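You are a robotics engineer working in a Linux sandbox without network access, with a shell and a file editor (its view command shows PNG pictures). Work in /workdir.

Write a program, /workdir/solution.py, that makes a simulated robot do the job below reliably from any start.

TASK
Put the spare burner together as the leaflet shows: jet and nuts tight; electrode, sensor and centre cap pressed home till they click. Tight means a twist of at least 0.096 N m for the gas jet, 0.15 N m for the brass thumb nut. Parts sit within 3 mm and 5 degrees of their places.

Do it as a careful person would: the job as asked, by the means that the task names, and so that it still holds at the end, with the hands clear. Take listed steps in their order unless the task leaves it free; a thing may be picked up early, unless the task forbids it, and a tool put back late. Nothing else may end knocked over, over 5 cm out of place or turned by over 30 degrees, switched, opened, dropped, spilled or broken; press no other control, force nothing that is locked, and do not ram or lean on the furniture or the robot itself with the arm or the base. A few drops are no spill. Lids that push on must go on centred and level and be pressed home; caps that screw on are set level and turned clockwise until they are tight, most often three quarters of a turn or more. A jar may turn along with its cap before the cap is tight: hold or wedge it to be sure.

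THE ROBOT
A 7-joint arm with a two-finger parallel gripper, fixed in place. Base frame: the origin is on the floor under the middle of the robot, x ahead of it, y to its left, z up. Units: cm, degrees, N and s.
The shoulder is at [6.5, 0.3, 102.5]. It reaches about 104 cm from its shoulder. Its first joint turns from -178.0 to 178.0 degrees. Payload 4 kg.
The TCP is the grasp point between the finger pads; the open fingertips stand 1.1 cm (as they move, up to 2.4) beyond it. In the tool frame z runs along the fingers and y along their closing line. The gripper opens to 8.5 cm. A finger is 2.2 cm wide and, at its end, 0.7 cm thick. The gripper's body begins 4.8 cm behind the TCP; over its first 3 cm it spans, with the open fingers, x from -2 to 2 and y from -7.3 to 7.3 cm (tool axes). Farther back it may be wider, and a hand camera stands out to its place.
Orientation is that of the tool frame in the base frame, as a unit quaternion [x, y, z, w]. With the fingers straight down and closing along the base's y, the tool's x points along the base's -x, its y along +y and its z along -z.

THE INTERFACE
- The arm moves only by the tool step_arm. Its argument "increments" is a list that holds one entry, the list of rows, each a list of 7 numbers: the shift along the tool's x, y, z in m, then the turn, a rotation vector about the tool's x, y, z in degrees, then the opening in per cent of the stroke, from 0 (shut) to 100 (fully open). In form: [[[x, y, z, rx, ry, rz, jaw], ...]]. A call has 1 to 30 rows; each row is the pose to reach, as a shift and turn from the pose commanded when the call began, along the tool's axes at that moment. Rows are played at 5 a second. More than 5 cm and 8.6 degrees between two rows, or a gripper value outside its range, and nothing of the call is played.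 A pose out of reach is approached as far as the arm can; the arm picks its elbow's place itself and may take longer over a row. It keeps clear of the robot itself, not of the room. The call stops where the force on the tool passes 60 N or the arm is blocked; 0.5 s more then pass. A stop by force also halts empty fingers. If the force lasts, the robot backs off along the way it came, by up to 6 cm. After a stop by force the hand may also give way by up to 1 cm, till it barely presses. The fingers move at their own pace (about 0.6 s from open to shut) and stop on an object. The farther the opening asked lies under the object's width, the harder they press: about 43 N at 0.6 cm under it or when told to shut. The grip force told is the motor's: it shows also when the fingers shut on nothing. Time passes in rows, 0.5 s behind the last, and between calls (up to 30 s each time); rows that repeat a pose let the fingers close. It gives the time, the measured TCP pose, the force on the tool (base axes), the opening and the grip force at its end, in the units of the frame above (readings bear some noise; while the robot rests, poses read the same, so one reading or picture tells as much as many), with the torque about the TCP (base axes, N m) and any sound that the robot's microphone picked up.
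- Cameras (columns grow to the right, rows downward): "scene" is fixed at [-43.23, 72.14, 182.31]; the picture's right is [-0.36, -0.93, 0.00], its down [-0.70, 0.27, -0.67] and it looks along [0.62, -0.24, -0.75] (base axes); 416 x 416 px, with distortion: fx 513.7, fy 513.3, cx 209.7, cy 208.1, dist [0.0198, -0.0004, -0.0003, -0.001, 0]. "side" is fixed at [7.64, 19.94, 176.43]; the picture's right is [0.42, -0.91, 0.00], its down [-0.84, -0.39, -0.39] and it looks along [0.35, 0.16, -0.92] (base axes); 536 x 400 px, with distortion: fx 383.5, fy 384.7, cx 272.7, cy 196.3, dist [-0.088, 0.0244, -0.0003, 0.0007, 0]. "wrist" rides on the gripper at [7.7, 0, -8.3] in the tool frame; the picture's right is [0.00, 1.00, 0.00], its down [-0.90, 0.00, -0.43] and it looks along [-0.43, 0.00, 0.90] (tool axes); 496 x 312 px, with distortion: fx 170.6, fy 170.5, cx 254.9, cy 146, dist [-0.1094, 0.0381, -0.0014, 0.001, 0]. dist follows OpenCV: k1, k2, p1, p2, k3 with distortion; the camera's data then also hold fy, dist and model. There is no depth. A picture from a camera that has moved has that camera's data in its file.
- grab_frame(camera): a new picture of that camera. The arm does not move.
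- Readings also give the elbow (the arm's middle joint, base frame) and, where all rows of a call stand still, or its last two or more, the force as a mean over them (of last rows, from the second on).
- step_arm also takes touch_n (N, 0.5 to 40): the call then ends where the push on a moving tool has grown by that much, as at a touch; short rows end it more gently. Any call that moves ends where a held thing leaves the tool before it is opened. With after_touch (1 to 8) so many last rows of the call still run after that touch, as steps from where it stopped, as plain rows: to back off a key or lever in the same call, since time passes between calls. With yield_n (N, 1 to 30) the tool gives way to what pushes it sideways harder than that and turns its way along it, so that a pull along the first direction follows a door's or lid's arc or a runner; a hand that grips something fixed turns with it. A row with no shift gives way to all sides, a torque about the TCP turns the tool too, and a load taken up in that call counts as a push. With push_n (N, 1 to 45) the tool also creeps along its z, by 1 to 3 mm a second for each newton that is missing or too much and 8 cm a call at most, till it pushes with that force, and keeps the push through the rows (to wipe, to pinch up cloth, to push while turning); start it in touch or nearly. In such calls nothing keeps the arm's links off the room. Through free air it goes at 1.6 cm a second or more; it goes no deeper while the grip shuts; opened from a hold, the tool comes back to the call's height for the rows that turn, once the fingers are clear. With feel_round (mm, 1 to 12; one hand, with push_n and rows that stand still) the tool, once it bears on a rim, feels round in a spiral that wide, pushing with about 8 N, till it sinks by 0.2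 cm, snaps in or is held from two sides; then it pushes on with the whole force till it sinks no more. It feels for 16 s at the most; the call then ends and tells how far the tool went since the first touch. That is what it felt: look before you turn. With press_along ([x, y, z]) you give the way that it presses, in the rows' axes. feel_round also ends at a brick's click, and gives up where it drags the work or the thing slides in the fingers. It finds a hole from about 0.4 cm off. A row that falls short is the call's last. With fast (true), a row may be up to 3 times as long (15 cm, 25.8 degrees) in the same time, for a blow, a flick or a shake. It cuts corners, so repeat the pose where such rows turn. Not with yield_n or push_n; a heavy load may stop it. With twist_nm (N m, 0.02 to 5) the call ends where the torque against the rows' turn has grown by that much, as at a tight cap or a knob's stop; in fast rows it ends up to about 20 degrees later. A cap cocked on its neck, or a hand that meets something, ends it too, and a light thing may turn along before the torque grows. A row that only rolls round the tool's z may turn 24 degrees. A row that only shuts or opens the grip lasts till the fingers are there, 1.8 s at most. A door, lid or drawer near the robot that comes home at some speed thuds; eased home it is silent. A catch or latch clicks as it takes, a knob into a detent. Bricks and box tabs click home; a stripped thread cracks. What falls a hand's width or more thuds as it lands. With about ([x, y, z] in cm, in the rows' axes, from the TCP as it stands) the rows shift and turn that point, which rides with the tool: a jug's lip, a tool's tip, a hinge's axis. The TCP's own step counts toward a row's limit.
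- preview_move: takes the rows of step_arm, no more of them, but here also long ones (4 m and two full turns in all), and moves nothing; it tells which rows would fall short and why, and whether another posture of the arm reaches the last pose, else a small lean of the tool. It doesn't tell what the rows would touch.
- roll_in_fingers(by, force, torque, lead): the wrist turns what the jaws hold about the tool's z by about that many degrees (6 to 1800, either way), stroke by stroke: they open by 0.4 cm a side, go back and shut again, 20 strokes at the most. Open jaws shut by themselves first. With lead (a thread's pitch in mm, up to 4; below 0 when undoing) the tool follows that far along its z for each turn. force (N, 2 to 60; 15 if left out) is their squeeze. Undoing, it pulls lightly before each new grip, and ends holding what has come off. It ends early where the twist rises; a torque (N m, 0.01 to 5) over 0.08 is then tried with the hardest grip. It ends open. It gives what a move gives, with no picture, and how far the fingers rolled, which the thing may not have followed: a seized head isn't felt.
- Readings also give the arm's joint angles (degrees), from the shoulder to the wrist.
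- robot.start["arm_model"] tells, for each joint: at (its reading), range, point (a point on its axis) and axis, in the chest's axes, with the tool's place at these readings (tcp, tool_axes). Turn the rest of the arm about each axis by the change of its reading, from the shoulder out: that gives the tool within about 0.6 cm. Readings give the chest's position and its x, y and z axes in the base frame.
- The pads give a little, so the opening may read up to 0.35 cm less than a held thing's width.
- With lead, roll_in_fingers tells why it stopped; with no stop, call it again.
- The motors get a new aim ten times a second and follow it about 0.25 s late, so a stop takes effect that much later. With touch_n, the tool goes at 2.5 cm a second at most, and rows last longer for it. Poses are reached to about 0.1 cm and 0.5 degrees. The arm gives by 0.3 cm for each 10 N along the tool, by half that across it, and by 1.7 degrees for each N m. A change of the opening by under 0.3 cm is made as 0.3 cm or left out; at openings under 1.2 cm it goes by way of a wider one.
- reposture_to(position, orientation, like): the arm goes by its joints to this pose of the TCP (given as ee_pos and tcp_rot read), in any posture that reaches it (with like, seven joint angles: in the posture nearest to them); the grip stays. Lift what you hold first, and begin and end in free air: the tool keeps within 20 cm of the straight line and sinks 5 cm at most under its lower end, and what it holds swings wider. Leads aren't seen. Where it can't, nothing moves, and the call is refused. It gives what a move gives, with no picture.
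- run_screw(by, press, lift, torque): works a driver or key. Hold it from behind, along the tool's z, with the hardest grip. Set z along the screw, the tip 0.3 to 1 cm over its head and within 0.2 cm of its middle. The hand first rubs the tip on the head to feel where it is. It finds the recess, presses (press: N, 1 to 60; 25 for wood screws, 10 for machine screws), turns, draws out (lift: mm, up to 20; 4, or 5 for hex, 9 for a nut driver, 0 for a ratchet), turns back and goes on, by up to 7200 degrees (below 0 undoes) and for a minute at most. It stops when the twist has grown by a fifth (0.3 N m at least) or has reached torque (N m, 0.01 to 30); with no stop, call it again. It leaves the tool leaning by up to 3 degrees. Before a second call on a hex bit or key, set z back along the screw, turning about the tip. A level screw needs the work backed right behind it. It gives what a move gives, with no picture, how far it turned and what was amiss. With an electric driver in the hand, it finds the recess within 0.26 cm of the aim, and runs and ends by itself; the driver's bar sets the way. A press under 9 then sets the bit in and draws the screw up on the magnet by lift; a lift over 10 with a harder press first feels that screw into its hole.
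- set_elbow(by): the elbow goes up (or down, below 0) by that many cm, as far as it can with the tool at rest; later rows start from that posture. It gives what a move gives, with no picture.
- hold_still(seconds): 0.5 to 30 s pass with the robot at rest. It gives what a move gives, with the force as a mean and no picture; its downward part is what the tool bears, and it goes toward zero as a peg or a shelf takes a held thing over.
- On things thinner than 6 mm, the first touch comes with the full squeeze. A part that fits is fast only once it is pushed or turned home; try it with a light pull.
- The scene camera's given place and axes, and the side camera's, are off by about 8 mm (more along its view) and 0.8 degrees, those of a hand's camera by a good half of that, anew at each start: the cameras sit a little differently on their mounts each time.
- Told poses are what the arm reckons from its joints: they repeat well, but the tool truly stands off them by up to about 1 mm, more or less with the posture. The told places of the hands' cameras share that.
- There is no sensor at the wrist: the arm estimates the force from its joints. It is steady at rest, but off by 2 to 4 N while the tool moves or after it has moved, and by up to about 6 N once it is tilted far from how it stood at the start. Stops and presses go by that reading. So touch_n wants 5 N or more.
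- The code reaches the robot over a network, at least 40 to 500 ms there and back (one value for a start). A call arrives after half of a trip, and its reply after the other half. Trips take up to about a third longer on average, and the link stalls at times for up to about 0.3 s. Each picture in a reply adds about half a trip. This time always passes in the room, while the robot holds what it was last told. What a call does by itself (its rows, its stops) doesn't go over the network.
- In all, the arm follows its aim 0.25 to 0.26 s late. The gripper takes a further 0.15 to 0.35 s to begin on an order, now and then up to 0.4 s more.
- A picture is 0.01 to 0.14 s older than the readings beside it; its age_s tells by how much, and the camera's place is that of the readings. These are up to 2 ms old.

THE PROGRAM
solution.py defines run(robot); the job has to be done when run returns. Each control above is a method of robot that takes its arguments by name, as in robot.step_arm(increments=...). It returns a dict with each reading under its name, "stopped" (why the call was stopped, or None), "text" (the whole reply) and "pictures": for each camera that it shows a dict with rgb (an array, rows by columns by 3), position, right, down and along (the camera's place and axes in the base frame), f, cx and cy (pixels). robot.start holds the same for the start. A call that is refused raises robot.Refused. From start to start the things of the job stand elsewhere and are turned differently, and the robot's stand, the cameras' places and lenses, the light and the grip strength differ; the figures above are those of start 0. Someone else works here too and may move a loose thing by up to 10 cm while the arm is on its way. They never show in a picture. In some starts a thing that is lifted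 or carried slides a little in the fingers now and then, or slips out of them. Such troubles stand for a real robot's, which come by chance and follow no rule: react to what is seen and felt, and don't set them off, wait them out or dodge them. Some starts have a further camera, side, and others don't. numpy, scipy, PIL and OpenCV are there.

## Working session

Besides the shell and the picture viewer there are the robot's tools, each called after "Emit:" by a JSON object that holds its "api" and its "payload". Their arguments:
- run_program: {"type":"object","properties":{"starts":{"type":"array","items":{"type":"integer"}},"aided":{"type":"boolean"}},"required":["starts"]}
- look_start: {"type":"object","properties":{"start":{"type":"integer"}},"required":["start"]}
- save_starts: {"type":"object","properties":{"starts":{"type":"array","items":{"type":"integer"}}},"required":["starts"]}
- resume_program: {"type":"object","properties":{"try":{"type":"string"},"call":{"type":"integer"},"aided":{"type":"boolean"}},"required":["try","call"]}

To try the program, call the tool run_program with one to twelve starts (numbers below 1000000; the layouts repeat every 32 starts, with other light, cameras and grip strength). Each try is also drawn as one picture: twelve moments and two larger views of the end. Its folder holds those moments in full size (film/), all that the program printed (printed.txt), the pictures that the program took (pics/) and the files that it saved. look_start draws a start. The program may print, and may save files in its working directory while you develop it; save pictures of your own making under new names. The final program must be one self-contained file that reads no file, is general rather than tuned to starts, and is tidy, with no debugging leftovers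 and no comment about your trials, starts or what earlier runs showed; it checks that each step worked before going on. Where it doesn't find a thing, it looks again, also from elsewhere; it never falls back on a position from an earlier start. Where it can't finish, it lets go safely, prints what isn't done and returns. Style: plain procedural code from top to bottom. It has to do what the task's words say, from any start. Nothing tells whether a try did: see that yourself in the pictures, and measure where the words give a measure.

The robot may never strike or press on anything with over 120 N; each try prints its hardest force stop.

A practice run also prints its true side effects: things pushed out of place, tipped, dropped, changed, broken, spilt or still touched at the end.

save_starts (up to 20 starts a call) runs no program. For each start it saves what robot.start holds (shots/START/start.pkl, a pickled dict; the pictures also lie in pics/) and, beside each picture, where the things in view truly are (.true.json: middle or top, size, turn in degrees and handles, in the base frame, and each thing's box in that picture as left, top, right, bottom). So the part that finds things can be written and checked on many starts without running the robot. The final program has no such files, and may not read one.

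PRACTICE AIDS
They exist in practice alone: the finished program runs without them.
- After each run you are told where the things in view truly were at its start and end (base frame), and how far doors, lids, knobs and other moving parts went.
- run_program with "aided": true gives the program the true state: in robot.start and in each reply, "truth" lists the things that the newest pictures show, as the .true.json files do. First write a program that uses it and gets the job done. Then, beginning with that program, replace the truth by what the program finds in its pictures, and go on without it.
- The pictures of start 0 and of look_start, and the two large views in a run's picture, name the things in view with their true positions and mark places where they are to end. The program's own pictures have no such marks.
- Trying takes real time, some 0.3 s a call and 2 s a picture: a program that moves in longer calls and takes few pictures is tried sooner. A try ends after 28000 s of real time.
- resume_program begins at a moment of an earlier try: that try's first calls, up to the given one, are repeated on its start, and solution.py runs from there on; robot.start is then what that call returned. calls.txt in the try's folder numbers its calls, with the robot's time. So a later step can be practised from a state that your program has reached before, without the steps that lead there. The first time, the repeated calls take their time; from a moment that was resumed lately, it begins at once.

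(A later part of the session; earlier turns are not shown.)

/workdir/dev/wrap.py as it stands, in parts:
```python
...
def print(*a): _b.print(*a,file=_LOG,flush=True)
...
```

```bash
cd /workdir && python3 dev/s.py 020; for s in 17 27 23; do echo START $s; grep -h 'find_pan \|RESULT' runs/020_start$s/log.txt | grep -v 'pic\[' | sed 's/the commanded pose is now.*one//; s/it sank and bears again, or is held from two sides/SANK/' | cut -c1-230 | head -52; done
```

```text
020_start17 |jet S f2 |sleeve PANMOVED f2 |electrode lean9.95/c0.19 PANMOVED f2 p1 |sensor lean19.9/c0.13 f2 p2 |ring f15! set_down S lean10.06/c0.19 f15! set_down S f15! set_down S f2 |nut THUD f3! PANMOVED f15! set_down S f15! set_down pick_up! S f15! set_down pick_up! S f16 screw_tight! make_fast! pick_up! 
      Stopped: the brass thumb nut couldn't be fetched and fitted. 
      Not done: brass thumb nut, brass thumb nut, centre cap, spark guard 3095.8
020_start23 |jet S f1 |sleeve lean-20.01/c0.34 f2 |electrode f10 p1 |sensor f2 p2 |ring f2 |nut PANMOVED f1 |nut THUD carry_over! S f2 screw_tight! make_fast! f2 screw_tight! make_fast! f2 screw_tight! make_fast! f2 screw_tight! make_fast! f2 screw_tight! make_fast! f2 screw_tight! make_fast! f2 screw_tight! make_fast! 
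      Stopped: the brass thumb nut couldn't be fetched and fitted. 
      Not done: brass thumb nut, centre cap, spark guard 2117.7
020_start27 |jet S PANMOVED f2 |sleeve f2 |electrode f5 p1 |sensor PANMOVED f2 p1 |ring f2 |nut PANMOVED f1 |nut f1 |cap f2 p1 |guard pick_up! S pick_up! S pick_up! S pick_up! S pick_up! S pick_up! S pick_up! S pick_up! 
      Stopped: the spark guard couldn't be fetched and fitted. 
      Not done: spark guard 1757.1
START 17
>> find_pan  -> None [-0.06  0.19 -0.12 -0.22  0.21  0.17] [49.71 48.35 45.01] TRUE [49.7, 48.4, 76.5] yaw -45.0 tilt 0
   RESULT gas jet 0.1 0 pitch 0 to [ 0.03  0.02 -0.07]  2: SANK; the  TRUE [49.7, 48.4, 76.9] yaw 164.0 tilt 0 TRUE [49.7, 48.4, 76.5] yaw -45.0 tilt 0
   RESULT gas jet 0.2 135 pitch 0 to [-0.02 -0.02 -0.18] time_s: 129.8 ee_pos: [49.68, 48.35, 78.43] tcp_rot: [0.794, TRUE [49.7, 48.4, 76.9] yaw 165.0 tilt 0 TRUE [49.7, 48.4, 76.5] yaw -45.0 tilt 0
   RESULT gas jet 0.2 270 pitch 0 to [-0.03  0.01 -0.2 ]  2: SANK; the  TRUE [49.7, 48.4, 76.9] yaw 165.0 tilt 0 TRUE [49.7, 48.4, 76.5] yaw -45.0 tilt 0
   RESULT gas jet 0.3 45 pitch 0 to [-0.04 -0.02 -0.24]  2: SANK; the  TRUE [49.7, 48.4, 76.9] yaw 165.0 tilt 0 TRUE [49.7, 48.4, 76.5] yaw -45.0 tilt 0
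   RESULT gas jet 0.4 180 pitch 0 to [-0.03 -0.02 -0.27]  2: SANK; the  TRUE [49.7, 48.3, 76.9] yaw 165.0 tilt 0 TRUE [49.7, 48.3, 76.5] yaw -45.0 tilt 0
   RESULT air sleeve 0.1 0 pitch 0 to [-0.06 -0.04 -0.03]  2: SANK; the  TRUE [49.6, 48.3, 76.3] yaw 10.0 tilt 1 TRUE [49.7, 48.3, 76.5] yaw -45.0 tilt 0
   RESULT air sleeve 0.2 135 pitch 0 to [ 0.1   0.17 -0.15] time_s: 305.4 ee_pos: [49.83, 48.58, 78.34] tcp_rot: [0.923, TRUE [49.7, 48.4, 76.3] yaw 2.0 tilt 1 TRUE [49.7, 48.3, 76.5] yaw -45.0 tilt 0
   RESULT air sleeve 0.2 270 pitch 0 to [ 0.04  0.16 -0.16]  2: SANK; the  TRUE [49.6, 48.3, 76.3] yaw 1.0 tilt 0 TRUE [49.7, 48.3, 76.5] yaw -45.0 tilt 0
   RESULT air sleeve 0.3 45 pitch 0 to [ 0.1   0.03 -0.12] time_s: 332.9 ee_pos: [49.74, 48.31, 78.37] tcp_rot: [0.923, TRUE [49.6, 48.2, 76.3] yaw 1.0 tilt 1 TRUE [49.7, 48.3, 76.5] yaw -45.0 tilt 0
   RESULT air sleeve 0.4 180 pitch 0 to [-0.09 -0.28 -0.15] time_s: 353.0 ee_pos: [49.62, 48.12, 78.34] tcp_rot: [0.921, TRUE [49.5, 47.9, 76.3] yaw 2.0 tilt 1 TRUE [49.5, 47.9, 76.5] yaw -45.0 tilt 0
   RESULT spark electrode 0.1 0 pitch 10 to [-0.01 -0.02  0.02]  2: SANK; the  TRUE [44.0, 42.3, 78.1] yaw 19.0 tilt 2 TRUE [49.5, 47.9, 76.5] yaw -45.0 tilt 0
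   RESULT spark electrode 0.2 135 pitch 10 to [-0.01 -0.06 -0.04] time_s: 420.4 ee_pos: [43.91, 42.17, 80.05] tcp_rot: [0.79,  TRUE [44.0, 42.4, 78.1] yaw 20.0 tilt 1 TRUE [49.5, 47.8, 76.5] yaw -45.0 tilt 0
   RESULT spark electrode 0.2 270 pitch 10 to [ 0.71 -0.45 -0.29]  2: SANK; the  TRUE [44.7, 41.9, 78.0] yaw 21.0 tilt 0 TRUE [49.2, 48.0, 76.5] yaw -47.0 tilt 0
   RESULT spark electrode 0.3 45 pitch 10 to [-0.51  0.42 -0.2 ]  2: SANK; the  TRUE [43.5, 42.8, 78.1] yaw 21.0 tilt 2 TRUE [49.2, 48.0, 76.5] yaw -47.0 tilt 0
   RESULT spark electrode 0.4 180 pitch 10 to [-0.11 -1.03 -0.38]  2: SANK; the  TRUE [43.9, 41.3, 78.0] yaw 21.0 tilt 1 TRUE [49.2, 48.0, 76.5] yaw -47.0 tilt 0
   RESULT flame sensor 0.1 0 pitch 20 to [ 0.05  0.09 -0.1 ]  2: SANK; the  TRUE [54.9, 53.4, 78.2] yaw -7.0 tilt 3 TRUE [49.2, 48.0, 76.5] yaw -47.0 tilt 0
   RESULT flame sensor 0.2 135 pitch 20 to [ 0.06  0.01 -0.18]  2: SANK; the  TRUE [54.9, 53.3, 78.2] yaw -6.0 tilt 1 TRUE [49.2, 48.0, 76.5] yaw -47.0 tilt 0
   RESULT flame sensor 0.2 270 pitch 20 to [ 0.08  0.06 -0.26]  2: SANK; the  TRUE [54.9, 53.3, 78.2] yaw -6.0 tilt 2 TRUE [49.2, 48.0, 76.5] yaw -47.0 tilt 0
   RESULT flame sensor 0.3 45 pitch 20 to [ 0.05 -0.   -0.33]  2: SANK; the  TRUE [54.9, 53.2, 78.2] yaw -6.0 tilt 2 TRUE [49.2, 48.0, 76.5] yaw -48.0 tilt 0
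   RESULT flame sensor 0.4 180 pitch 20 to [ 0.06 -0.01 -0.42]  2: SANK; the  TRUE [55.0, 53.3, 78.2] yaw -6.0 tilt 1 TRUE [49.2, 48.0, 76.5] yaw -48.0 tilt 0
   RESULT burner ring 0.1 0 pitch 0 to [-0.05 -0.04 -0.12] time_s: 634.3 ee_pos: [48.99, 47.87, 81.53] tcp_rot: [0.932, TRUE [49.1, 47.9, 79.3] yaw -47.0 tilt 2 TRUE [49.2, 48.0, 76.5] yaw -48.0 tilt 0
   RESULT burner ring 0.2 135 pitch 0 to [-0.1   0.04 -0.09]  2: SANK; the  TRUE [49.1, 48.1, 79.3] yaw -47.0 tilt 2 TRUE [49.2, 48.0, 76.5] yaw -48.0 tilt 0
   RESULT burner ring 0.2 270 pitch 0 to [-0.12  0.04 -0.24] time_s: 661.5 ee_pos: [48.97, 47.97, 81.41] tcp_rot: [0.922, TRUE [49.1, 48.1, 79.3] yaw -48.0 tilt 0 TRUE [49.2, 48.0, 76.5] yaw -48.0 tilt 0
   RESULT burner ring 0.3 45 pitch 0 to [0.26 0.36 0.47]  2: SANK; the  TRUE [49.5, 48.3, 80.0] yaw -51.0 tilt 4 TRUE [49.2, 48.0, 76.5] yaw -48.0 tilt 0
   RESULT burner ring 0.4 180 pitch 0 to [-0.34 -0.4   0.46]  2: SANK; the  TRUE [48.8, 47.7, 79.9] yaw -51.0 tilt 4 TRUE [49.2, 48.0, 76.5] yaw -48.0 tilt 0
   RESULT burner ring 0.1 0 pitch 10 to [ 0.04  0.17 -0.14] time_s: 896.4 ee_pos: [49.08, 48.09, 81.61] tcp_rot: [0.937, TRUE [49.2, 48.2, 79.3] yaw -48.0 tilt 1 TRUE [49.2, 48.0, 76.5] yaw -48.0 tilt 0
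   RESULT burner ring 0.2 135 pitch 10 to [0.33 0.36 0.44]  2: SANK; the  TRUE [49.4, 48.4, 80.0] yaw -44.0 tilt 5 TRUE [49.2, 48.0, 76.5] yaw -47.0 tilt 0
   RESULT burner ring 0.2 270 pitch 10 to [-0.32 -0.15  0.43]  2: SANK; the  TRUE [48.9, 47.7, 80.0] yaw -45.0 tilt 4 TRUE [49.2, 48.0, 76.5] yaw -47.0 tilt 0
   RESULT burner ring 0.3 45 pitch 10 to [0.23 0.24 0.36]  2: SANK; the  TRUE [49.3, 48.3, 79.9] yaw -45.0 tilt 4 TRUE [49.2, 48.0, 76.5] yaw -47.0 tilt 0
   RESULT burner ring 0.4 180 pitch 10 to [-0.53 -0.32  0.35]  2: SANK; the  TRUE [48.7, 47.6, 79.9] yaw -43.0 tilt 5 TRUE [49.2, 48.0, 76.5] yaw -47.0 tilt 0
   RESULT burner ring 0.1 0 pitch 0 to [-0.09  0.05 -0.14] time_s: 1158.5 ee_pos: [49.01, 48.02, 81.52] tcp_rot: [0.929 TRUE [49.1, 48.0, 79.3] yaw -48.0 tilt 0 TRUE [49.2, 48.0, 76.5] yaw -47.0 tilt 0
   RESULT burner ring 0.2 135 pitch 0 to [-0.08 -0.06 -0.16]  2: SANK; the  TRUE [49.1, 48.0, 79.3] yaw -47.0 tilt 1 TRUE [49.2, 48.0, 76.5] yaw -47.0 tilt 0
   RESULT burner ring 0.2 270 pitch 0 to [-0.16 -0.08 -0.25] time_s: 1188.7 ee_pos: [48.96, 47.88, 81.41] tcp_rot: [0.942 TRUE [49.1, 48.0, 79.3] yaw -47.0 tilt 0 TRUE [49.2, 48.0, 76.5] yaw -47.0 tilt 0
   RESULT burner ring 0.3 45 pitch 0 to [0.26 0.16 0.47]  2: SANK; the  TRUE [49.4, 48.3, 79.9] yaw -44.0 tilt 5 TRUE [49.2, 48.0, 76.5] yaw -47.0 tilt 0
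   RESULT burner ring 0.4 180 pitch 0 to [-0.55 -0.56  0.45]  2: SANK; the  TRUE [48.8, 47.4, 79.9] yaw -43.0 tilt 5 TRUE [49.2, 48.0, 76.5] yaw -47.0 tilt 0
   RESULT burner ring 0.1 0 pitch 0 to [-0.03  0.02 -0.17] time_s: 1428.1 ee_pos: [49.04, 47.95, 81.43] tcp_rot: [0.94, TRUE [49.1, 48.0, 79.3] yaw -47.0 tilt 0 TRUE [49.2, 48.0, 76.5] yaw -47.0 tilt 0
   RESULT burner ring 0.2 135 pitch 0 to [-0.43 -0.29  0.49]  2: SANK; the  TRUE [48.9, 47.6, 79.9] yaw -44.0 tilt 4 TRUE [49.2, 48.0, 76.5] yaw -47.0 tilt 0
   RESULT burner ring 0.2 270 pitch 0 to [ 0.08 -0.04 -0.18]  2: SANK; the  TRUE [49.3, 48.0, 79.3] yaw -47.0 tilt 0 TRUE [49.2, 48.0, 76.5] yaw -47.0 tilt 0
   RESULT burner ring 0.3 45 pitch 0 to [-0.16  0.   -0.1 ]  2: SANK; the  TRUE [49.0, 48.0, 79.3] yaw -47.0 tilt 2 TRUE [49.2, 48.0, 76.5] yaw -47.0 tilt 0
   RESULT burner ring 0.4 180 pitch 0 to [-0.08  0.05 -0.16]  2: SANK; the  TRUE [49.1, 48.1, 79.3] yaw -47.0 tilt 0 TRUE [49.2, 48.0, 76.5] yaw -47.0 tilt 0
   RESULT brass thumb nut 0.1 0 pitch 0 to [-0.03  0.28 -0.16] time_s: 1519.4 ee_pos: [43.56, 54.22, 82.12] tcp_rot: [0.719 TRUE [43.5, 53.9, 79.8] yaw -70.0 tilt 0 TRUE [49.2, 47.9, 76.5] yaw -47.0 tilt 0
   RESULT brass thumb nut 0.2 135 pitch 0 to [-0.43 -0.54 -0.28] time_s: 1539.1 ee_pos: [43.07, 53.41, 82.0] tcp_rot: [0.727, TRUE [43.1, 53.1, 79.8] yaw -71.0 tilt 0 TRUE [49.0, 47.5, 76.5] yaw -44.0 tilt 0
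   RESULT brass thumb nut 0.2 270 pitch 0 to [-0.4  -0.29 -0.34] time_s: 1559.0 ee_pos: [43.11, 53.64, 81.94] tcp_rot: [0.699 TRUE [43.1, 53.4, 79.8] yaw -67.0 tilt 0 TRUE [49.0, 47.6, 76.5] yaw -44.0 tilt 0
   RESULT brass thumb nut 0.3 45 pitch 0 to [-0.27  0.19 -0.39] time_s: 1579.1 ee_pos: [43.25, 54.09, 81.89] tcp_rot: [0.746 TRUE [43.3, 53.8, 79.8] yaw -74.0 tilt 0 TRUE [49.0, 48.0, 76.5] yaw -46.0 tilt 0
   RESULT brass thumb nut 0.4 180 pitch 0 to [-0.48 -0.31 -0.45] time_s: 1598.9 ee_pos: [43.06, 53.62, 81.83] tcp_rot: [0.698 TRUE [43.1, 53.3, 79.8] yaw -66.0 tilt 0 TRUE [49.0, 47.6, 76.5] yaw -44.0 tilt 0
   RESULT brass thumb nut 0.1 0 pitch 0 to [-0.03  0.13  1.97] time_s: 1654.3 ee_pos: [43.1, 54.03, 84.22] tcp_rot: [0.708, TRUE [43.1, 54.1, 82.0] yaw 67.0 tilt 0 TRUE [48.9, 48.0, 76.5] yaw -46.0 tilt 0
   RESULT brass thumb nut 0.2 135 pitch 0 to [-0.05 -0.18  1.02] time_s: 1673.6 ee_pos: [43.13, 53.77, 83.27] tcp_rot: [0.723 TRUE [43.1, 53.7, 82.0] yaw 65.0 tilt 1 TRUE [48.9, 48.0, 76.5] yaw -46.0 tilt 0
   RESULT brass thumb nut 0.2 270 pitch 0 to [ 0.24 -0.35  1.09] time_s: 1692.1 ee_pos: [43.41, 53.57, 83.34] tcp_rot: [0.724 TRUE [43.4, 53.5, 82.1] yaw 65.0 tilt 0 TRUE [48.9, 48.0, 76.5] yaw -46.0 tilt 0
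   RESULT brass thumb nut 0.3 45 pitch 0 to [0.12 0.   1.03] time_s: 1710.8 ee_pos: [43.3, 53.92, 83.28] tcp_rot: [0.736, TRUE [43.3, 53.9, 82.0] yaw 63.0 tilt 0 TRUE [48.9, 48.0, 76.5] yaw -46.0 tilt 0
   RESULT brass thumb nut 0.4 180 pitch 0 to [ 0.99 -0.52  1.15] time_s: 1722.1 ee_pos: [44.1, 53.44, 83.4] tcp_rot: [0.715,  TRUE [44.1, 53.4, 82.2] yaw 66.0 tilt 1 TRUE [48.9, 48.0, 76.5] yaw -46.0 tilt 0
   RESULT brass thumb nut 0.1 0 pitch 0 to [0.18 0.2  1.72] time_s: 1927.5 ee_pos: [43.36, 54.09, 84.02] tcp_rot: [0.706 TRUE [43.3, 54.1, 82.0] yaw 113.0 tilt 1 TRUE [48.9, 48.0, 76.5] yaw -46.0 tilt 0
START 27
>> find_pan  -> None [-0.25  0.44  0.24 -0.08 -0.07 -0.16] [34.61 53.36 44.93] TRUE [34.7, 53.4, 76.5] yaw -45.0 tilt 0
   RESULT gas jet 0.1 0 pitch 0 to [ 0.07  0.01 -0.16] time_s: 129.5 ee_pos: [34.64, 53.36, 78.49] tcp_rot: [0.618, TRUE [34.7, 53.3, 76.9] yaw 134.0 tilt 0 TRUE [34.7, 53.3, 76.5] yaw -45.0 tilt 0
   RESULT gas jet 0.2 135 pitch 0 to [-0.06 -0.17 -0.25] time_s: 150.2 ee_pos: [34.54, 53.16, 78.4] tcp_rot: [0.613,  TRUE [34.6, 53.2, 76.9] yaw 134.0 tilt 0 TRUE [34.6, 53.2, 76.5] yaw -45.0 tilt 0
   RESULT gas jet 0.2 270 pitch 0 to [-0.08 -0.17 -0.29]  2: SANK; the  TRUE [34.6, 53.2, 76.9] yaw 135.0 tilt 0 TRUE [34.6, 53.2, 76.5] yaw -45.0 tilt 0
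   RESULT gas jet 0.3 45 pitch 0 to [-0.08 -0.17 -0.31]  2: SANK; the  TRUE [34.6, 53.2, 76.9] yaw 135.0 tilt 0 TRUE [34.6, 53.2, 76.5] yaw -45.0 tilt 0
   RESULT gas jet 0.4 180 pitch 0 to [-0.1  -0.18 -0.3 ]  2: SANK; the  TRUE [34.6, 53.2, 76.9] yaw 135.0 tilt 0 TRUE [34.6, 53.2, 76.5] yaw -45.0 tilt 0
   RESULT air sleeve 0.1 0 pitch 0 to [-0.02 -0.03  0.02]  2: SANK; the  TRUE [34.5, 53.1, 76.3] yaw 131.0 tilt 1 TRUE [34.6, 53.2, 76.5] yaw -45.0 tilt 0
   RESULT air sleeve 0.2 135 pitch 0 to [-0.08 -0.05 -0.03]  2: SANK; the  TRUE [34.5, 53.1, 76.3] yaw 131.0 tilt 1 TRUE [34.6, 53.2, 76.5] yaw -45.0 tilt 0
   RESULT air sleeve 0.2 270 pitch 0 to [ 0.05 -0.11 -0.15] time_s: 366.8 ee_pos: [34.54, 53.07, 78.27] tcp_rot: [0.924, TRUE [34.5, 53.2, 76.3] yaw 121.0 tilt 0 TRUE [34.6, 53.1, 76.5] yaw -45.0 tilt 0
   RESULT air sleeve 0.3 45 pitch 0 to [ 0.02 -0.12 -0.16] time_s: 387.1 ee_pos: [34.51, 53.03, 78.26] tcp_rot: [0.922, TRUE [34.5, 53.2, 76.3] yaw 120.0 tilt 0 TRUE [34.6, 53.1, 76.5] yaw -45.0 tilt 0
   RESULT air sleeve 0.4 180 pitch 0 to [ 0.06 -0.02 -0.13]  2: SANK; the  TRUE [34.5, 53.2, 76.4] yaw 118.0 tilt 3 TRUE [34.6, 53.1, 76.5] yaw -45.0 tilt 0
   RESULT spark electrode 0.1 0 pitch 0 to [ 0.01 -0.08  0.01]  2: SANK; the  TRUE [29.1, 47.7, 78.1] yaw 5.0 tilt 1 TRUE [34.6, 53.1, 76.5] yaw -45.0 tilt 0
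   RESULT spark electrode 0.2 135 pitch 0 to [-0.03 -0.06  0.  ]  2: SANK; the  TRUE [29.0, 47.7, 78.1] yaw 4.0 tilt 1 TRUE [34.6, 53.1, 76.5] yaw -45.0 tilt 0
   RESULT spark electrode 0.2 270 pitch 0 to [-0.01 -0.09  0.01]  2: SANK; the  TRUE [29.0, 47.6, 78.1] yaw 3.0 tilt 1 TRUE [34.6, 53.1, 76.5] yaw -45.0 tilt 0
   RESULT spark electrode 0.3 45 pitch 0 to [-0.03 -0.11 -0.03]  2: SANK; the  TRUE [29.0, 47.6, 78.1] yaw 4.0 tilt 0 TRUE [34.6, 53.1, 76.5] yaw -45.0 tilt 0
   RESULT spark electrode 0.4 180 pitch 0 to [-0.06 -0.07 -0.03]  2: SANK; the  TRUE [29.0, 47.6, 78.1] yaw 3.0 tilt 2 TRUE [34.6, 53.1, 76.5] yaw -45.0 tilt 0
   RESULT flame sensor 0.1 0 pitch 0 to [ 0.04 -0.08  0.01]  2: SANK; the  TRUE [40.1, 58.6, 78.2] yaw -35.0 tilt 3 TRUE [34.6, 53.2, 76.5] yaw -45.0 tilt 0
   RESULT flame sensor 0.2 135 pitch 0 to [ 0.02 -0.02 -0.13] time_s: 580.0 ee_pos: [39.97, 58.71, 79.79] tcp_rot: [0.71,  TRUE [40.0, 58.7, 78.2] yaw -33.0 tilt 2 TRUE [34.6, 53.2, 76.5] yaw -45.0 tilt 0
   RESULT flame sensor 0.2 270 pitch 0 to [-0.36  0.24 -0.13]  2: SANK; the  TRUE [39.6, 58.9, 78.2] yaw -32.0 tilt 1 TRUE [34.3, 53.2, 76.5] yaw -43.0 tilt 0
   RESULT flame sensor 0.3 45 pitch 0 to [-0.31  0.17 -0.14]  2: SANK; the  TRUE [39.7, 58.8, 78.2] yaw -33.0 tilt 3 TRUE [34.3, 53.2, 76.5] yaw -43.0 tilt 0
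   RESULT flame sensor 0.4 180 pitch 0 to [-0.32  0.15 -0.2 ]  2: SANK; the  TRUE [39.7, 58.9, 78.2] yaw -33.0 tilt 0 TRUE [34.3, 53.2, 76.5] yaw -43.0 tilt 0
   RESULT burner ring 0.1 0 pitch 0 to [ 0.12 -0.08 -0.1 ]  2: SANK; the  TRUE [34.3, 53.1, 79.3] yaw -43.0 tilt 0 TRUE [34.3, 53.2, 76.5] yaw -43.0 tilt 0
   RESULT burner ring 0.2 135 pitch 0 to [ 0.09  0.12 -0.12]  2: SANK; the  TRUE [34.3, 53.3, 79.3] yaw -43.0 tilt 1 TRUE [34.3, 53.2, 76.5] yaw -43.0 tilt 0
   RESULT burner ring 0.2 270 pitch 0 to [ 0.04  0.08 -0.2 ]  2: SANK; the  TRUE [34.3, 53.3, 79.3] yaw -43.0 tilt 1 TRUE [34.3, 53.2, 76.5] yaw -43.0 tilt 0
   RESULT burner ring 0.3 45 pitch 0 to [ 0.05  0.14 -0.2 ]  2: SANK; the  TRUE [34.3, 53.3, 79.3] yaw -43.0 tilt 0 TRUE [34.3, 53.2, 76.5] yaw -43.0 tilt 0
   RESULT burner ring 0.4 180 pitch 0 to [-0.14 -0.25  0.43]  2: SANK; the  TRUE [34.1, 52.9, 79.9] yaw -42.0 tilt 5 TRUE [34.3, 53.2, 76.5] yaw -43.0 tilt 0
   RESULT brass thumb nut 0.1 0 pitch 0 to [ 0.06  0.01 -0.03]  2: SANK; the  TRUE [28.3, 58.8, 79.8] yaw -168.0 tilt 0 TRUE [34.3, 53.2, 76.5] yaw -43.0 tilt 0
   RESULT brass thumb nut 0.2 135 pitch 0 to [-0.03 -0.03 -0.02]  2: SANK; the  TRUE [28.2, 58.8, 79.8] yaw -164.0 tilt 0 TRUE [34.2, 53.2, 76.5] yaw -43.0 tilt 0
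   RESULT brass thumb nut 0.2 270 pitch 0 to [ 0.01 -0.08  0.09]  2: SANK; the  TRUE [28.3, 58.8, 79.8] yaw -156.0 tilt 0 TRUE [34.3, 53.2, 76.5] yaw -43.0 tilt 0
   RESULT brass thumb nut 0.3 45 pitch 0 to [ 0.01 -0.09  0.03]  2: SANK; the  TRUE [28.3, 58.8, 79.8] yaw -156.0 tilt 0 TRUE [34.3, 53.2, 76.5] yaw -43.0 tilt 0
   RESULT brass thumb nut 0.4 180 pitch 0 to [-0.06 -0.24  0.  ] time_s: 813.5 ee_pos: [28.16, 58.66, 82.27] tcp_rot: [0.697, TRUE [28.2, 58.7, 79.8] yaw -156.0 tilt 0 TRUE [34.2, 53.2, 76.5] yaw -43.0 tilt 0
   RESULT brass thumb nut 0.1 0 pitch 0 to [-0.08 -0.26 -0.09] time_s: 1050.9 ee_pos: [39.99, 47.47, 82.22] tcp_rot: [0.59, TRUE [40.1, 47.4, 79.8] yaw 40.0 tilt 0 TRUE [34.1, 53.0, 76.5] yaw -43.0 tilt 0
   RESULT brass thumb nut 0.2 135 pitch 0 to [-0.07 -0.32 -0.12]  2: SANK; the  TRUE [40.1, 47.4, 79.8] yaw 41.0 tilt 0 TRUE [34.1, 53.0, 76.5] yaw -43.0 tilt 0
   RESULT brass thumb nut 0.2 270 pitch 0 to [-0.07 -0.22 -0.11]  2: SANK; the  TRUE [40.1, 47.4, 79.8] yaw 41.0 tilt 0 TRUE [34.1, 53.0, 76.5] yaw -43.0 tilt 0
   RESULT brass thumb nut 0.3 45 pitch 0 to [-0.07 -0.16 -0.16]  2: SANK; the  TRUE [40.1, 47.4, 79.8] yaw 41.0 tilt 0 TRUE [34.1, 53.0, 76.5] yaw -43.0 tilt 0
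   RESULT brass thumb nut 0.4 180 pitch 0 to [-0.02 -0.19 -0.09]  2: SANK; the  TRUE [40.1, 47.4, 79.8] yaw 41.0 tilt 0 TRUE [34.1, 53.0, 76.5] yaw -43.0 tilt 0
   RESULT centre cap 0.1 0 pitch 0 to [ 0.12 -0.35 -0.08]  2: SANK; the  TRUE [34.1, 53.0, 81.0] yaw 7.0 tilt 0 TRUE [34.1, 53.0, 76.5] yaw -42.0 tilt 0
   RESULT centre cap 0.2 135 pitch 0 to [ 0.04 -0.33 -0.08]  2: SANK; the  TRUE [34.1, 53.0, 81.0] yaw 7.0 tilt 1 TRUE [34.1, 53.0, 76.5] yaw -42.0 tilt 0
   RESULT centre cap 0.2 270 pitch 0 to [ 0.12 -0.33 -0.1 ]  2: SANK; the  TRUE [34.1, 53.0, 81.0] yaw 7.0 tilt 0 TRUE [34.1, 53.0, 76.5] yaw -42.0 tilt 0
   RESULT centre cap 0.3 45 pitch 0 to [ 0.09 -0.31 -0.11]  2: SANK; the  TRUE [34.1, 53.0, 81.0] yaw 7.0 tilt 0 TRUE [34.1, 53.0, 76.5] yaw -42.0 tilt 0
   RESULT centre cap 0.4 180 pitch 0 to [ 0.06 -0.31 -0.09]  2: SANK; the  TRUE [34.1, 53.0, 81.0] yaw 6.0 tilt 1 TRUE [34.1, 53.0, 76.5] yaw -42.0 tilt 0
START 23
>> find_pan  -> None [-0.19  0.18 -0.75 -0.1  -0.13 -0.36] [48.16  6.03  0.  ] TRUE [48.2, 6.1, 76.5] yaw -90.0 tilt 0
   RESULT gas jet 0.1 0 pitch 0 to [-0.02  0.06 -0.06]  2: SANK; the  TRUE [48.2, 6.1, 76.9] yaw 135.0 tilt 0 TRUE [48.2, 6.1, 76.5] yaw -90.0 tilt 0
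   RESULT gas jet 0.2 135 pitch 0 to [-0.06  0.07 -0.2 ] time_s: 131.8 ee_pos: [48.1, 6.12, 78.42] tcp_rot: [0.925, 0 TRUE [48.1, 6.1, 76.9] yaw 135.0 tilt 0 TRUE [48.1, 6.1, 76.5] yaw -90.0 tilt 0
   RESULT gas jet 0.2 270 pitch 0 to [-0.05  0.03 -0.19]  2: SANK; the  TRUE [48.1, 6.1, 76.9] yaw 135.0 tilt 0 TRUE [48.1, 6.1, 76.5] yaw -90.0 tilt 0
   RESULT gas jet 0.3 45 pitch 0 to [-0.05  0.07 -0.24]  2: SANK; the  TRUE [48.1, 6.1, 76.9] yaw 135.0 tilt 0 TRUE [48.1, 6.1, 76.5] yaw -90.0 tilt 0
   RESULT gas jet 0.4 180 pitch 0 to [-0.07  0.08 -0.26]  2: SANK; the  TRUE [48.1, 6.1, 76.9] yaw 135.0 tilt 0 TRUE [48.1, 6.1, 76.5] yaw -90.0 tilt 0
   RESULT air sleeve 0.1 0 pitch -20 to [-0.19 -0.02 -0.03] time_s: 312.0 ee_pos: [48.02, 5.81, 78.63] tcp_rot: [0.775,  TRUE [48.0, 6.0, 76.3] yaw 88.0 tilt 0 TRUE [48.0, 6.1, 76.5] yaw -90.0 tilt 0
   RESULT air sleeve 0.2 135 pitch -20 to [-0.13  0.    0.01]  2: SANK; the  TRUE [48.0, 6.0, 76.3] yaw 89.0 tilt 1 TRUE [48.0, 6.1, 76.5] yaw -90.0 tilt 0
   RESULT air sleeve 0.2 270 pitch -20 to [-0.14  0.12 -0.03] time_s: 343.0 ee_pos: [48.09, 5.95, 78.63] tcp_rot: [0.783,  TRUE [48.0, 6.1, 76.3] yaw 89.0 tilt 0 TRUE [48.0, 6.1, 76.5] yaw -90.0 tilt 0
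   RESULT air sleeve 0.3 45 pitch -20 to [-0.07  0.08 -0.04]  2: SANK; the  TRUE [48.1, 6.1, 76.3] yaw 89.0 tilt 0 TRUE [48.0, 6.1, 76.5] yaw -90.0 tilt 0
   RESULT air sleeve 0.4 180 pitch -20 to [-0.18  0.01 -0.03]  2: SANK; the  TRUE [48.0, 6.0, 76.3] yaw 89.0 tilt 0 TRUE [48.0, 6.1, 76.5] yaw -90.0 tilt 0
   RESULT spark electrode 0.1 0 pitch 0 to [-0.21  0.08  0.03]  2: SANK; the  TRUE [40.2, 6.1, 78.1] yaw -47.0 tilt 1 TRUE [48.0, 6.1, 76.5] yaw -90.0 tilt 0
   RESULT spark electrode 0.2 135 pitch 0 to [-0.16  0.09  0.02]  2: SANK; the  TRUE [40.3, 6.1, 78.1] yaw -47.0 tilt 0 TRUE [48.0, 6.1, 76.5] yaw -90.0 tilt 0
   RESULT spark electrode 0.2 270 pitch 0 to [-0.24  0.06  0.01]  2: SANK; the  TRUE [40.2, 6.1, 78.1] yaw -47.0 tilt 2 TRUE [48.0, 6.1, 76.5] yaw -90.0 tilt 0
   RESULT spark electrode 0.3 45 pitch 0 to [-0.19  0.07 -0.06]  2: SANK; the  TRUE [40.3, 6.1, 78.1] yaw -47.0 tilt 1 TRUE [48.0, 6.1, 76.5] yaw -90.0 tilt 0
   RESULT spark electrode 0.4 180 pitch 0 to [-0.24  0.05 -0.05]  2: SANK; the  TRUE [40.2, 6.1, 78.1] yaw -48.0 tilt 2 TRUE [48.0, 6.1, 76.5] yaw -90.0 tilt 0
   RESULT flame sensor 0.1 0 pitch 0 to [-0.07 -0.07 -0.07]  2: SANK; the  TRUE [55.9, 6.0, 78.2] yaw -90.0 tilt 1 TRUE [48.0, 6.1, 76.5] yaw -90.0 tilt 0
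   RESULT flame sensor 0.2 135 pitch 0 to [-0.12 -0.01 -0.06]  2: SANK; the  TRUE [55.8, 6.0, 78.2] yaw -88.0 tilt 2 TRUE [48.0, 6.1, 76.5] yaw -90.0 tilt 0
   RESULT flame sensor 0.2 270 pitch 0 to [-0.12 -0.07 -0.1 ]  2: SANK; the  TRUE [55.8, 6.0, 78.2] yaw -88.0 tilt 3 TRUE [48.0, 6.1, 76.5] yaw -90.0 tilt 0
   RESULT flame sensor 0.3 45 pitch 0 to [-0.15 -0.05 -0.13]  2: SANK; the  TRUE [55.8, 6.1, 78.2] yaw -85.0 tilt 1 TRUE [48.0, 6.1, 76.5] yaw -90.0 tilt 0
   RESULT flame sensor 0.4 180 pitch 0 to [-0.18 -0.02 -0.14]  2: SANK; the  TRUE [55.8, 6.0, 78.2] yaw -81.0 tilt 1 TRUE [48.0, 6.1, 76.5] yaw -90.0 tilt 0
   RESULT burner ring 0.1 0 pitch 0 to [-0.05 -0.    0.01]  2: SANK; the  TRUE [48.2, 6.1, 79.3] yaw -90.0 tilt 2 TRUE [48.0, 6.1, 76.5] yaw -90.0 tilt 0
   RESULT burner ring 0.2 135 pitch 0 to [-0.19 -0.07 -0.07]  2: SANK; the  TRUE [48.0, 6.0, 79.3] yaw -91.0 tilt 0 TRUE [48.0, 6.1, 76.5] yaw -90.0 tilt 0
   RESULT burner ring 0.2 270 pitch 0 to [-0.22 -0.08 -0.1 ]  2: SANK; the  TRUE [48.0, 6.0, 79.3] yaw -91.0 tilt 0 TRUE [48.0, 6.1, 76.5] yaw -90.0 tilt 0
   RESULT burner ring 0.3 45 pitch 0 to [-0.09  0.09 -0.12]  2: SANK; the  TRUE [48.1, 6.1, 79.3] yaw -90.0 tilt 1 TRUE [48.0, 6.1, 76.5] yaw -90.0 tilt 0
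   RESULT burner ring 0.4 180 pitch 0 to [-0.28  0.05 -0.2 ]  2: SANK; the  TRUE [48.0, 6.1, 79.3] yaw -90.0 tilt 0 TRUE [48.0, 6.1, 76.5] yaw -90.0 tilt 0
   RESULT brass thumb nut 0.1 0 pitch 0 to [ 0.04  0.05 -0.02]  2: SANK; the  TRUE [48.1, 14.3, 79.8] yaw 61.0 tilt 0 TRUE [48.1, 6.1, 76.5] yaw -90.0 tilt 0
   RESULT brass thumb nut 0.2 135 pitch 0 to [-0.09  0.03 -0.03]  2: SANK; the  TRUE [48.0, 14.3, 79.8] yaw 67.0 tilt 0 TRUE [48.0, 6.1, 76.5] yaw -90.0 tilt 0
   RESULT brass thumb nut 0.2 270 pitch 0 to [-0.22 -0.01 -0.03]  2: SANK; the  TRUE [48.0, 14.3, 79.8] yaw 68.0 tilt 0 TRUE [48.0, 6.1, 76.5] yaw -90.0 tilt 0
   RESULT brass thumb nut 0.3 45 pitch 0 to [-0.28  0.08  0.  ]  2: SANK; the  TRUE [47.9, 14.3, 79.8] yaw 67.0 tilt 0 TRUE [48.0, 6.1, 76.5] yaw -89.0 tilt 0
   RESULT brass thumb nut 0.4 180 pitch 0 to [-0.36  0.16  0.03]  2: SANK; the  TRUE [47.8, 14.4, 79.8] yaw 67.0 tilt 0 TRUE [47.9, 6.2, 76.5] yaw -89.0 tilt 0
   RESULT brass thumb nut 0.1 0 pitch 0 to [ 0.03  0.06 -0.61]  2: SANK; the  TRUE [48.1, -1.9, 79.3] yaw -156.0 tilt 179 TRUE [47.9, 6.2, 76.5] yaw -89.0 tilt 0
   RESULT brass thumb nut 0.2 135 pitch 0 to [-0.09  0.13 -0.68] time_s: 1083.6 ee_pos: [48.01, -1.88, 81.65] tcp_rot: [0.919 TRUE [48.0, -1.9, 79.2] yaw -156.0 tilt 180 TRUE [47.9, 6.2, 76.5] yaw -89.0 tilt 0
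   RESULT brass thumb nut 0.2 270 pitch 0 to [-0.08 -0.02 -0.69]  2: SANK; the  TRUE [48.0, -2.0, 79.3] yaw -156.0 tilt 179 TRUE [47.9, 6.2, 76.5] yaw -89.0 tilt 0
   RESULT brass thumb nut 0.3 45 pitch 0 to [ 0.01  0.09 -0.74]  2: SANK; the  TRUE [48.1, -1.9, 79.2] yaw -157.0 tilt 180 TRUE [47.9, 6.2, 76.5] yaw -89.0 tilt 0
   RESULT brass thumb nut 0.4 180 pitch 0 to [-0.1   0.04 -0.77]  2: SANK; the  TRUE [48.0, -2.0, 79.2] yaw -156.0 tilt 180 TRUE [47.9, 6.2, 76.5] yaw -89.0 tilt 0
   RESULT brass thumb nut 0.1 0 pitch 0 to [-0.06 -0.04 -0.93]  2: SANK; the  TRUE [48.0, -2.0, 79.3] yaw 130.0 tilt 179 TRUE [47.9, 6.2, 76.5] yaw -89.0 tilt 0
   RESULT brass thumb nut 0.2 135 pitch 0 to [-0.07  0.03 -0.96]  2: SANK; the  TRUE [48.1, -1.9, 79.2] yaw 129.0 tilt 180 TRUE [47.9, 6.2, 76.5] yaw -89.0 tilt 0
   RESULT brass thumb nut 0.2 270 pitch 0 to [-0.09  0.02 -0.95]  2: SANK; the  TRUE [48.0, -1.9, 79.2] yaw 128.0 tilt 180 TRUE [47.9, 6.2, 76.5] yaw -89.0 tilt 0
   RESULT brass thumb nut 0.3 45 pitch 0 to [-0.1  -0.03 -0.95]  2: SANK; the  TRUE [48.0, -1.9, 79.2] yaw 129.0 tilt 180 TRUE [47.9, 6.2, 76.5] yaw -89.0 tilt 0
   RESULT brass thumb nut 0.4 180 pitch 0 to [-0.11  0.01 -0.95]  2: SANK; the  TRUE [48.0, -1.9, 79.2] yaw 129.0 tilt 180 TRUE [47.9, 6.2, 76.5] yaw -89.0 tilt 0
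   RESULT brass thumb nut 0.1 0 pitch 0 to [ 0.   -0.09 -0.86]  2: SANK; the  TRUE [48.1, -2.0, 79.2] yaw 173.0 tilt 180 TRUE [47.9, 6.2, 76.5] yaw -89.0 tilt 0
   RESULT brass thumb nut 0.2 135 pitch 0 to [-0.1  -0.06 -0.89]  2: SANK; the  TRUE [48.0, -2.0, 79.2] yaw 173.0 tilt 180 TRUE [47.9, 6.2, 76.5] yaw -89.0 tilt 0
   RESULT brass thumb nut 0.2 270 pitch 0 to [-0.08 -0.01 -0.88]  2: SANK; the  TRUE [48.0, -1.9, 79.2] yaw 173.0 tilt 180 TRUE [47.9, 6.2, 76.5] yaw -89.0 tilt 0
   RESULT brass thumb nut 0.3 45 pitch 0 to [-0.08  0.   -0.9 ]  2: SANK; the  TRUE [48.0, -1.9, 79.2] yaw 173.0 tilt 180 TRUE [47.9, 6.2, 76.5] yaw -89.0 tilt 0
   RESULT brass thumb nut 0.4 180 pitch 0 to [-0.08 -0.02 -0.95]  2: SANK; the  TRUE [48.0, -1.9, 79.2] yaw 173.0 tilt 180 TRUE [47.9, 6.2, 76.5] yaw -89.0 tilt 0
   RESULT brass thumb nut 0.1 0 pitch 0 to [-0.11 -0.09 -0.83]  2: SANK; the  TRUE [48.0, -2.0, 79.3] yaw 39.0 tilt 179 TRUE [47.9, 6.2, 76.5] yaw -89.0 tilt 0
   RESULT brass thumb nut 0.2 135 pitch 0 to [-0.11 -0.08 -0.86]  2: SANK; the  TRUE [48.0, -2.0, 79.2] yaw 39.0 tilt 180 TRUE [47.9, 6.2, 76.5] yaw -89.0 tilt 0
   RESULT brass thumb nut 0.2 270 pitch 0 to [-0.08 -0.04 -0.87]  2: SANK; the  TRUE [48.0, -1.9, 79.2] yaw 38.0 tilt 180 TRUE [47.9, 6.2, 76.5] yaw -89.0 tilt 0
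   RESULT brass thumb nut 0.3 45 pitch 0 to [ 0.02 -0.08 -0.88]  2: SANK; the  TRUE [48.1, -2.0, 79.2] yaw 39.0 tilt 180 TRUE [47.9, 6.2, 76.5] yaw -89.0 tilt 0
   RESULT brass thumb nut 0.4 180 pitch 0 to [-0.08 -0.08 -0.92]  2: SANK; the  TRUE [48.0, -2.0, 79.2] yaw 38.0 tilt 180 TRUE [47.9, 6.2, 76.5] yaw -89.0 tilt 0
   RESULT brass thumb nut 0.1 0 pitch 0 to [-0.12  0.01 -0.94]  2: SANK; the  TRUE [48.0, -2.0, 79.3] yaw -111.0 tilt 179 TRUE [47.9, 6.2, 76.5] yaw -89.0 tilt 0
```

```bash
cd /workdir && awk '/== \(.spark guard/,0' runs/020_start27/log.txt | cut -c1-250 | head -22; grep -n -B8 -A3 'left the tool\|thud' runs/020_start23/log.txt | cut -c1-250 | head -40;  grep -n -B3 -A3 'left the tool\|thud' runs/020_start17/log.txt | cut -c1-250 | head -20
```

```text
== ('spark guard', -7.8, 0)
>> choose_grip  -> [ 62.55  54.38  81.13 180.   -20.  ] 
  #529 travel t=1391.7 p=[34.05, 53.17, 84.98] h=78.4 F=[-0.6, 0.7, -1.1] o=6.29 g=0.1 q3,7=-10,11 
  #530 travel t=1394.2 p=[59.75, 49.05, 84.94] h=60.2 F=[-1.3, 0.5, 0.3] o=4.37 g=0.0 q3,7=-8,17 
  #531 travel t=1395.0 p=[59.73, 49.04, 84.97] h=60.2 F=[-1.8, 0.3, -0.1] o=4.37 g=0.0 q3,7=-8,17 
  #532 pic[94] pick_up
>> support spark guard 1 0.47
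>> choose_grip  -> [ 62.68  54.34  81.13 180.   -20.  ] 
  #533 travel t=1399.7 p=[57.3, 50.63, 85.0] h=127.3 F=[-2.1, 0.4, 0.2] o=4.37 g=0.1 q3,7=-2,81 ['out of reach, approached as far as the arm can: row 14 (row 14: joint 4 at its end (1 is at the shoulder); short by 0.5 cm and 3.0 degrees)']
  #534 travel t=1400.8 p=[57.55, 50.75, 84.89] h=130.6 F=[-1.6, 0.8, 0.2] o=4.37 g=0.1 q3,7=-0,84 ['out of reach, approached as far as the arm can: row 1 (row 1: joint 4 at its end (1 is at the shoulder); short by 0.6 cm and 3.0 degrees)']
>> pick_up [spark guard@[62.95 54.34 74.  ] ax[0. 0. 1.] yaw0.0 s0.48] -> False TRUE [63.1, 54.5, 77.1] yaw -91.0 tilt 0
  #535 travel t=1402.0 p=[57.41, 50.64, 86.03] h=130.6 F=[-1.0, -0.3, 0.5] o=4.37 g=0.1 q3,7=-0,84 ['out of reach, approached as far as the arm can: row 1 (row 1: joint 4 at its end (1 is at the shoulder); short by 1.2 cm and 1.0 degrees)']
  #536 travel t=1407.1 p=[39.8, 40.94, 91.75] h=-34.1 F=[-0.6, 2.0, -0.1] o=8.53 g=0.0 q3,7=28,-69 
  #537 travel t=1408.0 p=[38.96, 40.62, 92.01] h=-41.5 F=[-0.9, 1.9, 0.9] o=8.53 g=0.1 q3,7=30,-77 
  #538 set_elbow t=1409.3 p=[38.97, 40.64, 91.97] h=-41.4 F=[-1.3, 1.2, -0.4] o=8.53 g=0.1 q3,7=22,-81 ['out of reach, approached as far as the arm can: row 1']
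  #539 travel t=1410.1 p=[38.94, 40.65, 92.04] h=-41.5 F=[-2.0, 0.1, 0.0] o=8.53 g=0.0 q3,7=21,-81 
  #540 pic[95] survey
  #541 travel t=1412.1 p=[28.52, 50.03, 92.06] h=-41.8 F=[-0.6, 0.4, 0.8] o=8.53 g=0.0 q3,7=21,-97 
  #542 set_elbow t=1413.1 p=[28.51, 49.98, 92.02] h=-41.8 F=[0.0, 1.0, 1.6] o=8.53 g=0.0 q3,7=21,-97 ['out of reach, approached as far as the arm can: row 1']
  #543 travel t=1414.0 p=[28.56, 49.99, 91.99] h=-41.3 F=[0.3, 1.0, 0.7] o=8.53 g=0.1 q3,7=20,-97 
  #544 pic[96] survey
  #545 travel t=1416.0 p=[18.05, 59.27, 91.97] h=-41.5 F=[-0.7, 0.7, 0.3] o=8.53 g=0.1 q3,7=20,-111 
656->> support brass thumb nut 1 0.67
657-  #473 descend t=966.6 p=[36.56, 36.6, 77.53] h=-15.1 F=[-0.5, -0.9, -0.8] o=3.84 g=0.1 q3,7=-0,-66 
658-  #474 set_fingers t=968.2 p=[36.54, 36.59, 77.51] h=-15.1 F=[-0.4, -1.3, -0.4] o=2.33 g=26.9 q3,7=-0,-66 
659->> close_on  -> True 
660->> pick_up [brass thumb nut@[36.53 36.6  74.  ] ax[0. 0. 1.] yaw0.0 s0.67] -> True TRUE [36.5, 36.6, 75.1] yaw 97.0 tilt 0
661->> choose_placing  -> [[48.13 -2.02 82.25 31.05  0.  ], 0.13] 
662-  #475 carry_over t=969.4 p=[36.49, 36.61, 79.58] h=-15.1 F=[-0.2, 0.3, -0.5] o=2.33 g=26.9 q3,7=-0,-66 
663-  #476 travel t=970.6 p=[36.56, 36.65, 85.77] h=-15.1 F=[-0.6, -1.0, -0.1] o=1.15 g=3.2 q3,7=-0,-66 
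664:  #477 travel t=971.1 p=[36.47, 36.51, 85.7] h=-15.1 F=[0.0, -0.5, 0.0] o=0.0 g=21.8 q3,7=-0,-66 ['stopped in row 1: the held thing left the tool; the commanded pose is now the measured one']
665-  #478 travel t=975.9 p=[48.05, -2.06, 85.6] h=31.2 F=[0.5, -1.5, -1.7] o=0.0 g=22.1 q3,7=-12,26 
666->> carry_over  -> False 
667-  #479 travel t=977.1 p=[48.05, -2.04, 92.03] h=31.1 F=[0.4, -1.0, -1.1] o=0.0 g=21.6 q3,7=-13,28 
1401-  #1101 sink t=1615.4 p=[43.48, 54.07, 84.04] h=87.5 F=[0.5, 3.7, -9.5] o=2.33 g=28.8 q3,7=-8,28 
1402-  #1102 sink t=1616.2 p=[43.45, 54.11, 83.97] h=87.5 F=[0.1, 4.7, -8.8] o=2.33 g=28.7 q3,7=-8,28 
1403-  #1103 sink t=1617.0 p=[43.36, 54.11, 83.84] h=87.5 F=[-1.1, 4.6, -8.0] o=2.23 g=28.7 q3,7=-8,28 
1404:  #1104 sink t=1617.6 p=[43.59, 53.74, 83.56] h=87.4 F=[-1.5, 0.1, -0.2] o=0.0 g=21.7 q3,7=-8,29 ['stopped in row 1: the held thing left the tool; the commanded pose is now the measured one']
1405->> sink [[0.03 0.   3.54], [43.47 54.01 78.5 ], 5] -> [43.62 53.76 80.02] 
1406->> feel_into_place  -> False 
1407->> choose_grip  -> [46.31 28.99 77.53 75.    0.  ] 
```

```bash
cd /workdir && cat > dev/slides.py <<'E'
import re,glob,sys
import numpy as np
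for f in sorted(glob.glob(f'/workdir/runs/{sys.argv[1]}*/log.txt')):
    out=[]
    for l in open(f):
        if l.startswith('>> note_slide'):
            m=re.search(r'None (.*?)@.*mid \[(.*?)\] TRUE \[(.*?)\].*tilt (\d+)',l)
            if not m: continue
            a=np.array(m[2].split(),float); b=np.array(m[3].split(','),float); n=m[1].split()[-1]
            out.append(f"{n[:4]}{a[2]-b[2]:+.2f}"+(f"/t{m[4]}" if int(m[4])>1 else ''))
        if 'left the tool' in l: out.append('DROP')
    print(f.split('/')[-2],' '.join(out))
E
python3 dev/slides.py 018;  python3 dev/slides.py 020; grep -B4 'left the tool' runs/018_start{1,9,31}/log.txt runs/016*/log.txt | cut -c1-150 | grep -v '>>'
```

```text
018_start1 DROP jet+0.01 slee-0.04 elec+0.00 sens-0.01 ring-0.07 nut-0.04 nut-0.06 cap-0.02 guar-0.09
018_start10 jet-0.02 slee-0.01 elec-0.05 sens+0.04 ring-0.07 nut-0.01 nut-0.02 cap-0.03 guar-0.08
018_start13 jet+0.05 slee-0.03 elec+0.02 sens-0.01 ring-0.01 nut-0.02 nut-0.05 cap-0.04 guar+0.01
018_start14 jet-0.07 slee+0.02 elec+0.15 sens+0.01 ring+0.41 nut-0.02 nut-0.10 cap-0.06 guar+0.02
018_start15 jet-0.24 slee+0.08 elec-0.04 sens+0.04 ring-0.07 nut+0.00 nut-0.07 cap-0.05 guar-0.09
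018_start16 jet+0.03 slee-0.05 elec-0.02 sens+0.00 ring-0.07 nut-0.01 nut-0.10 cap+0.04 guar-0.02
018_start17 jet-0.04 slee+0.01 elec-0.03 sens+0.07 ring+0.00 nut-0.06 nut+0.04 cap+0.06 guar-0.07
018_start18 jet-0.07 slee+0.02 elec+0.01 sens+0.00 ring-0.07 nut-0.02 nut-0.03 cap-0.04 guar-0.07
018_start19 jet-0.06 slee+0.06 elec-0.06 sens-0.04 ring-0.03 nut-0.06 nut-0.10 cap+0.22 guar-0.05
018_start28 jet+0.00 slee-0.02 elec-0.02 sens-0.02 ring+0.27 ring-0.07 nut-0.04 nut-0.07 nut-0.09 nut-0.06 cap-0.01 guar-0.05
018_start31 jet+0.01 slee+0.04 elec-0.10 sens-0.05 ring-0.01 nut+0.02 DROP DROP DROP
018_start9 jet+0.30 jet+0.16 DROP
020_start17 jet+0.01 slee-0.04 elec+0.00 sens+0.01 ring+0.03 ring+0.02 ring-0.04 ring-0.01 nut-0.01 DROP nut-0.05 nut+3.45 nut+3.38 nut+3.35 nut-0.01
020_start23 jet-0.07 slee-0.01 elec+0.02 sens+0.03 ring+0.01 nut-0.07 DROP nut+0.00/t180 nut-0.37/t180 nut-0.25/t180 nut-0.28/t180 nut-0.37/t180 nut-0.29/t179 nut-0.32/t179
020_start27 jet-0.02 slee-0.04 elec+0.04 sens-0.01 ring-0.03 nut+0.03 nut+0.00 cap+0.00
runs/018_start1/log.txt-  #57 carry_over t=83.0 p=[61.31, 38.03, 78.59] h=53.2 F=[0.9, 0.1, -1.6] o=2.08 g=44.8 q3,7=12,24 
runs/018_start1/log.txt:  #58 travel t=84.3 p=[61.3, 38.0, 84.05] h=53.2 F=[0.4, 0.8, -1.0] o=0.0 g=33.2 q3,7=14,24 ['stopped in row 2: the held thing
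--
runs/018_start9/log.txt-  #354 sink t=373.9 p=[49.24, 42.97, 79.37] h=46.1 F=[-0.5, 1.6, 3.7] o=1.88 g=34.4 q3,7=13,10 
runs/018_start9/log.txt-  #355 sink t=374.8 p=[49.24, 42.97, 79.37] h=46.1 F=[-2.3, 1.0, 5.7] o=1.88 g=35.1 q3,7=13,10 
runs/018_start9/log.txt-  #356 sink t=375.6 p=[49.24, 42.97, 79.37] h=46.1 F=[-1.9, 1.4, 4.2] o=1.88 g=35.0 q3,7=13,10 
runs/018_start9/log.txt:  #357 feel_into_place t=376.5 p=[49.45, 42.71, 80.13] h=45.6 F=[1.3, 0.4, 1.3] o=0.0 g=27.6 q3,7=14,9 ['stopped in row 1: the
--
runs/018_start31/log.txt-  #437 set_fingers t=735.0 p=[24.6, 49.1, 77.51] h=89.8 F=[-0.3, -2.4, 1.4] o=2.44 g=26.4 q3,7=-1,20 
runs/018_start31/log.txt:  #438 carry_over t=736.5 p=[24.64, 49.18, 79.55] h=89.8 F=[1.2, -1.5, 0.7] o=0.0 g=21.8 q3,7=-1,20 ['stopped in row 3: the h
--
runs/018_start31/log.txt-  #490 carry_over t=819.6 p=[24.71, 49.19, 79.52] h=89.7 F=[0.1, -0.8, 1.0] o=2.31 g=26.8 q3,7=3,23 
runs/018_start31/log.txt:  #491 travel t=820.9 p=[24.68, 49.17, 85.63] h=90.2 F=[-0.8, 0.2, -0.6] o=0.0 g=21.4 q3,7=4,23 ['stopped in row 3: the held 
--
runs/018_start31/log.txt-  #542 carry_over t=899.1 p=[19.73, 51.03, 79.53] h=105.0 F=[0.5, -2.4, -0.8] o=2.31 g=26.9 q3,7=-5,26 
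runs/018_start31/log.txt:  #543 travel t=900.4 p=[19.69, 51.09, 85.63] h=105.0 F=[2.0, -1.4, -0.2] o=0.0 g=19.9 q3,7=-5,27 ['stopped in row 3: the hel
```

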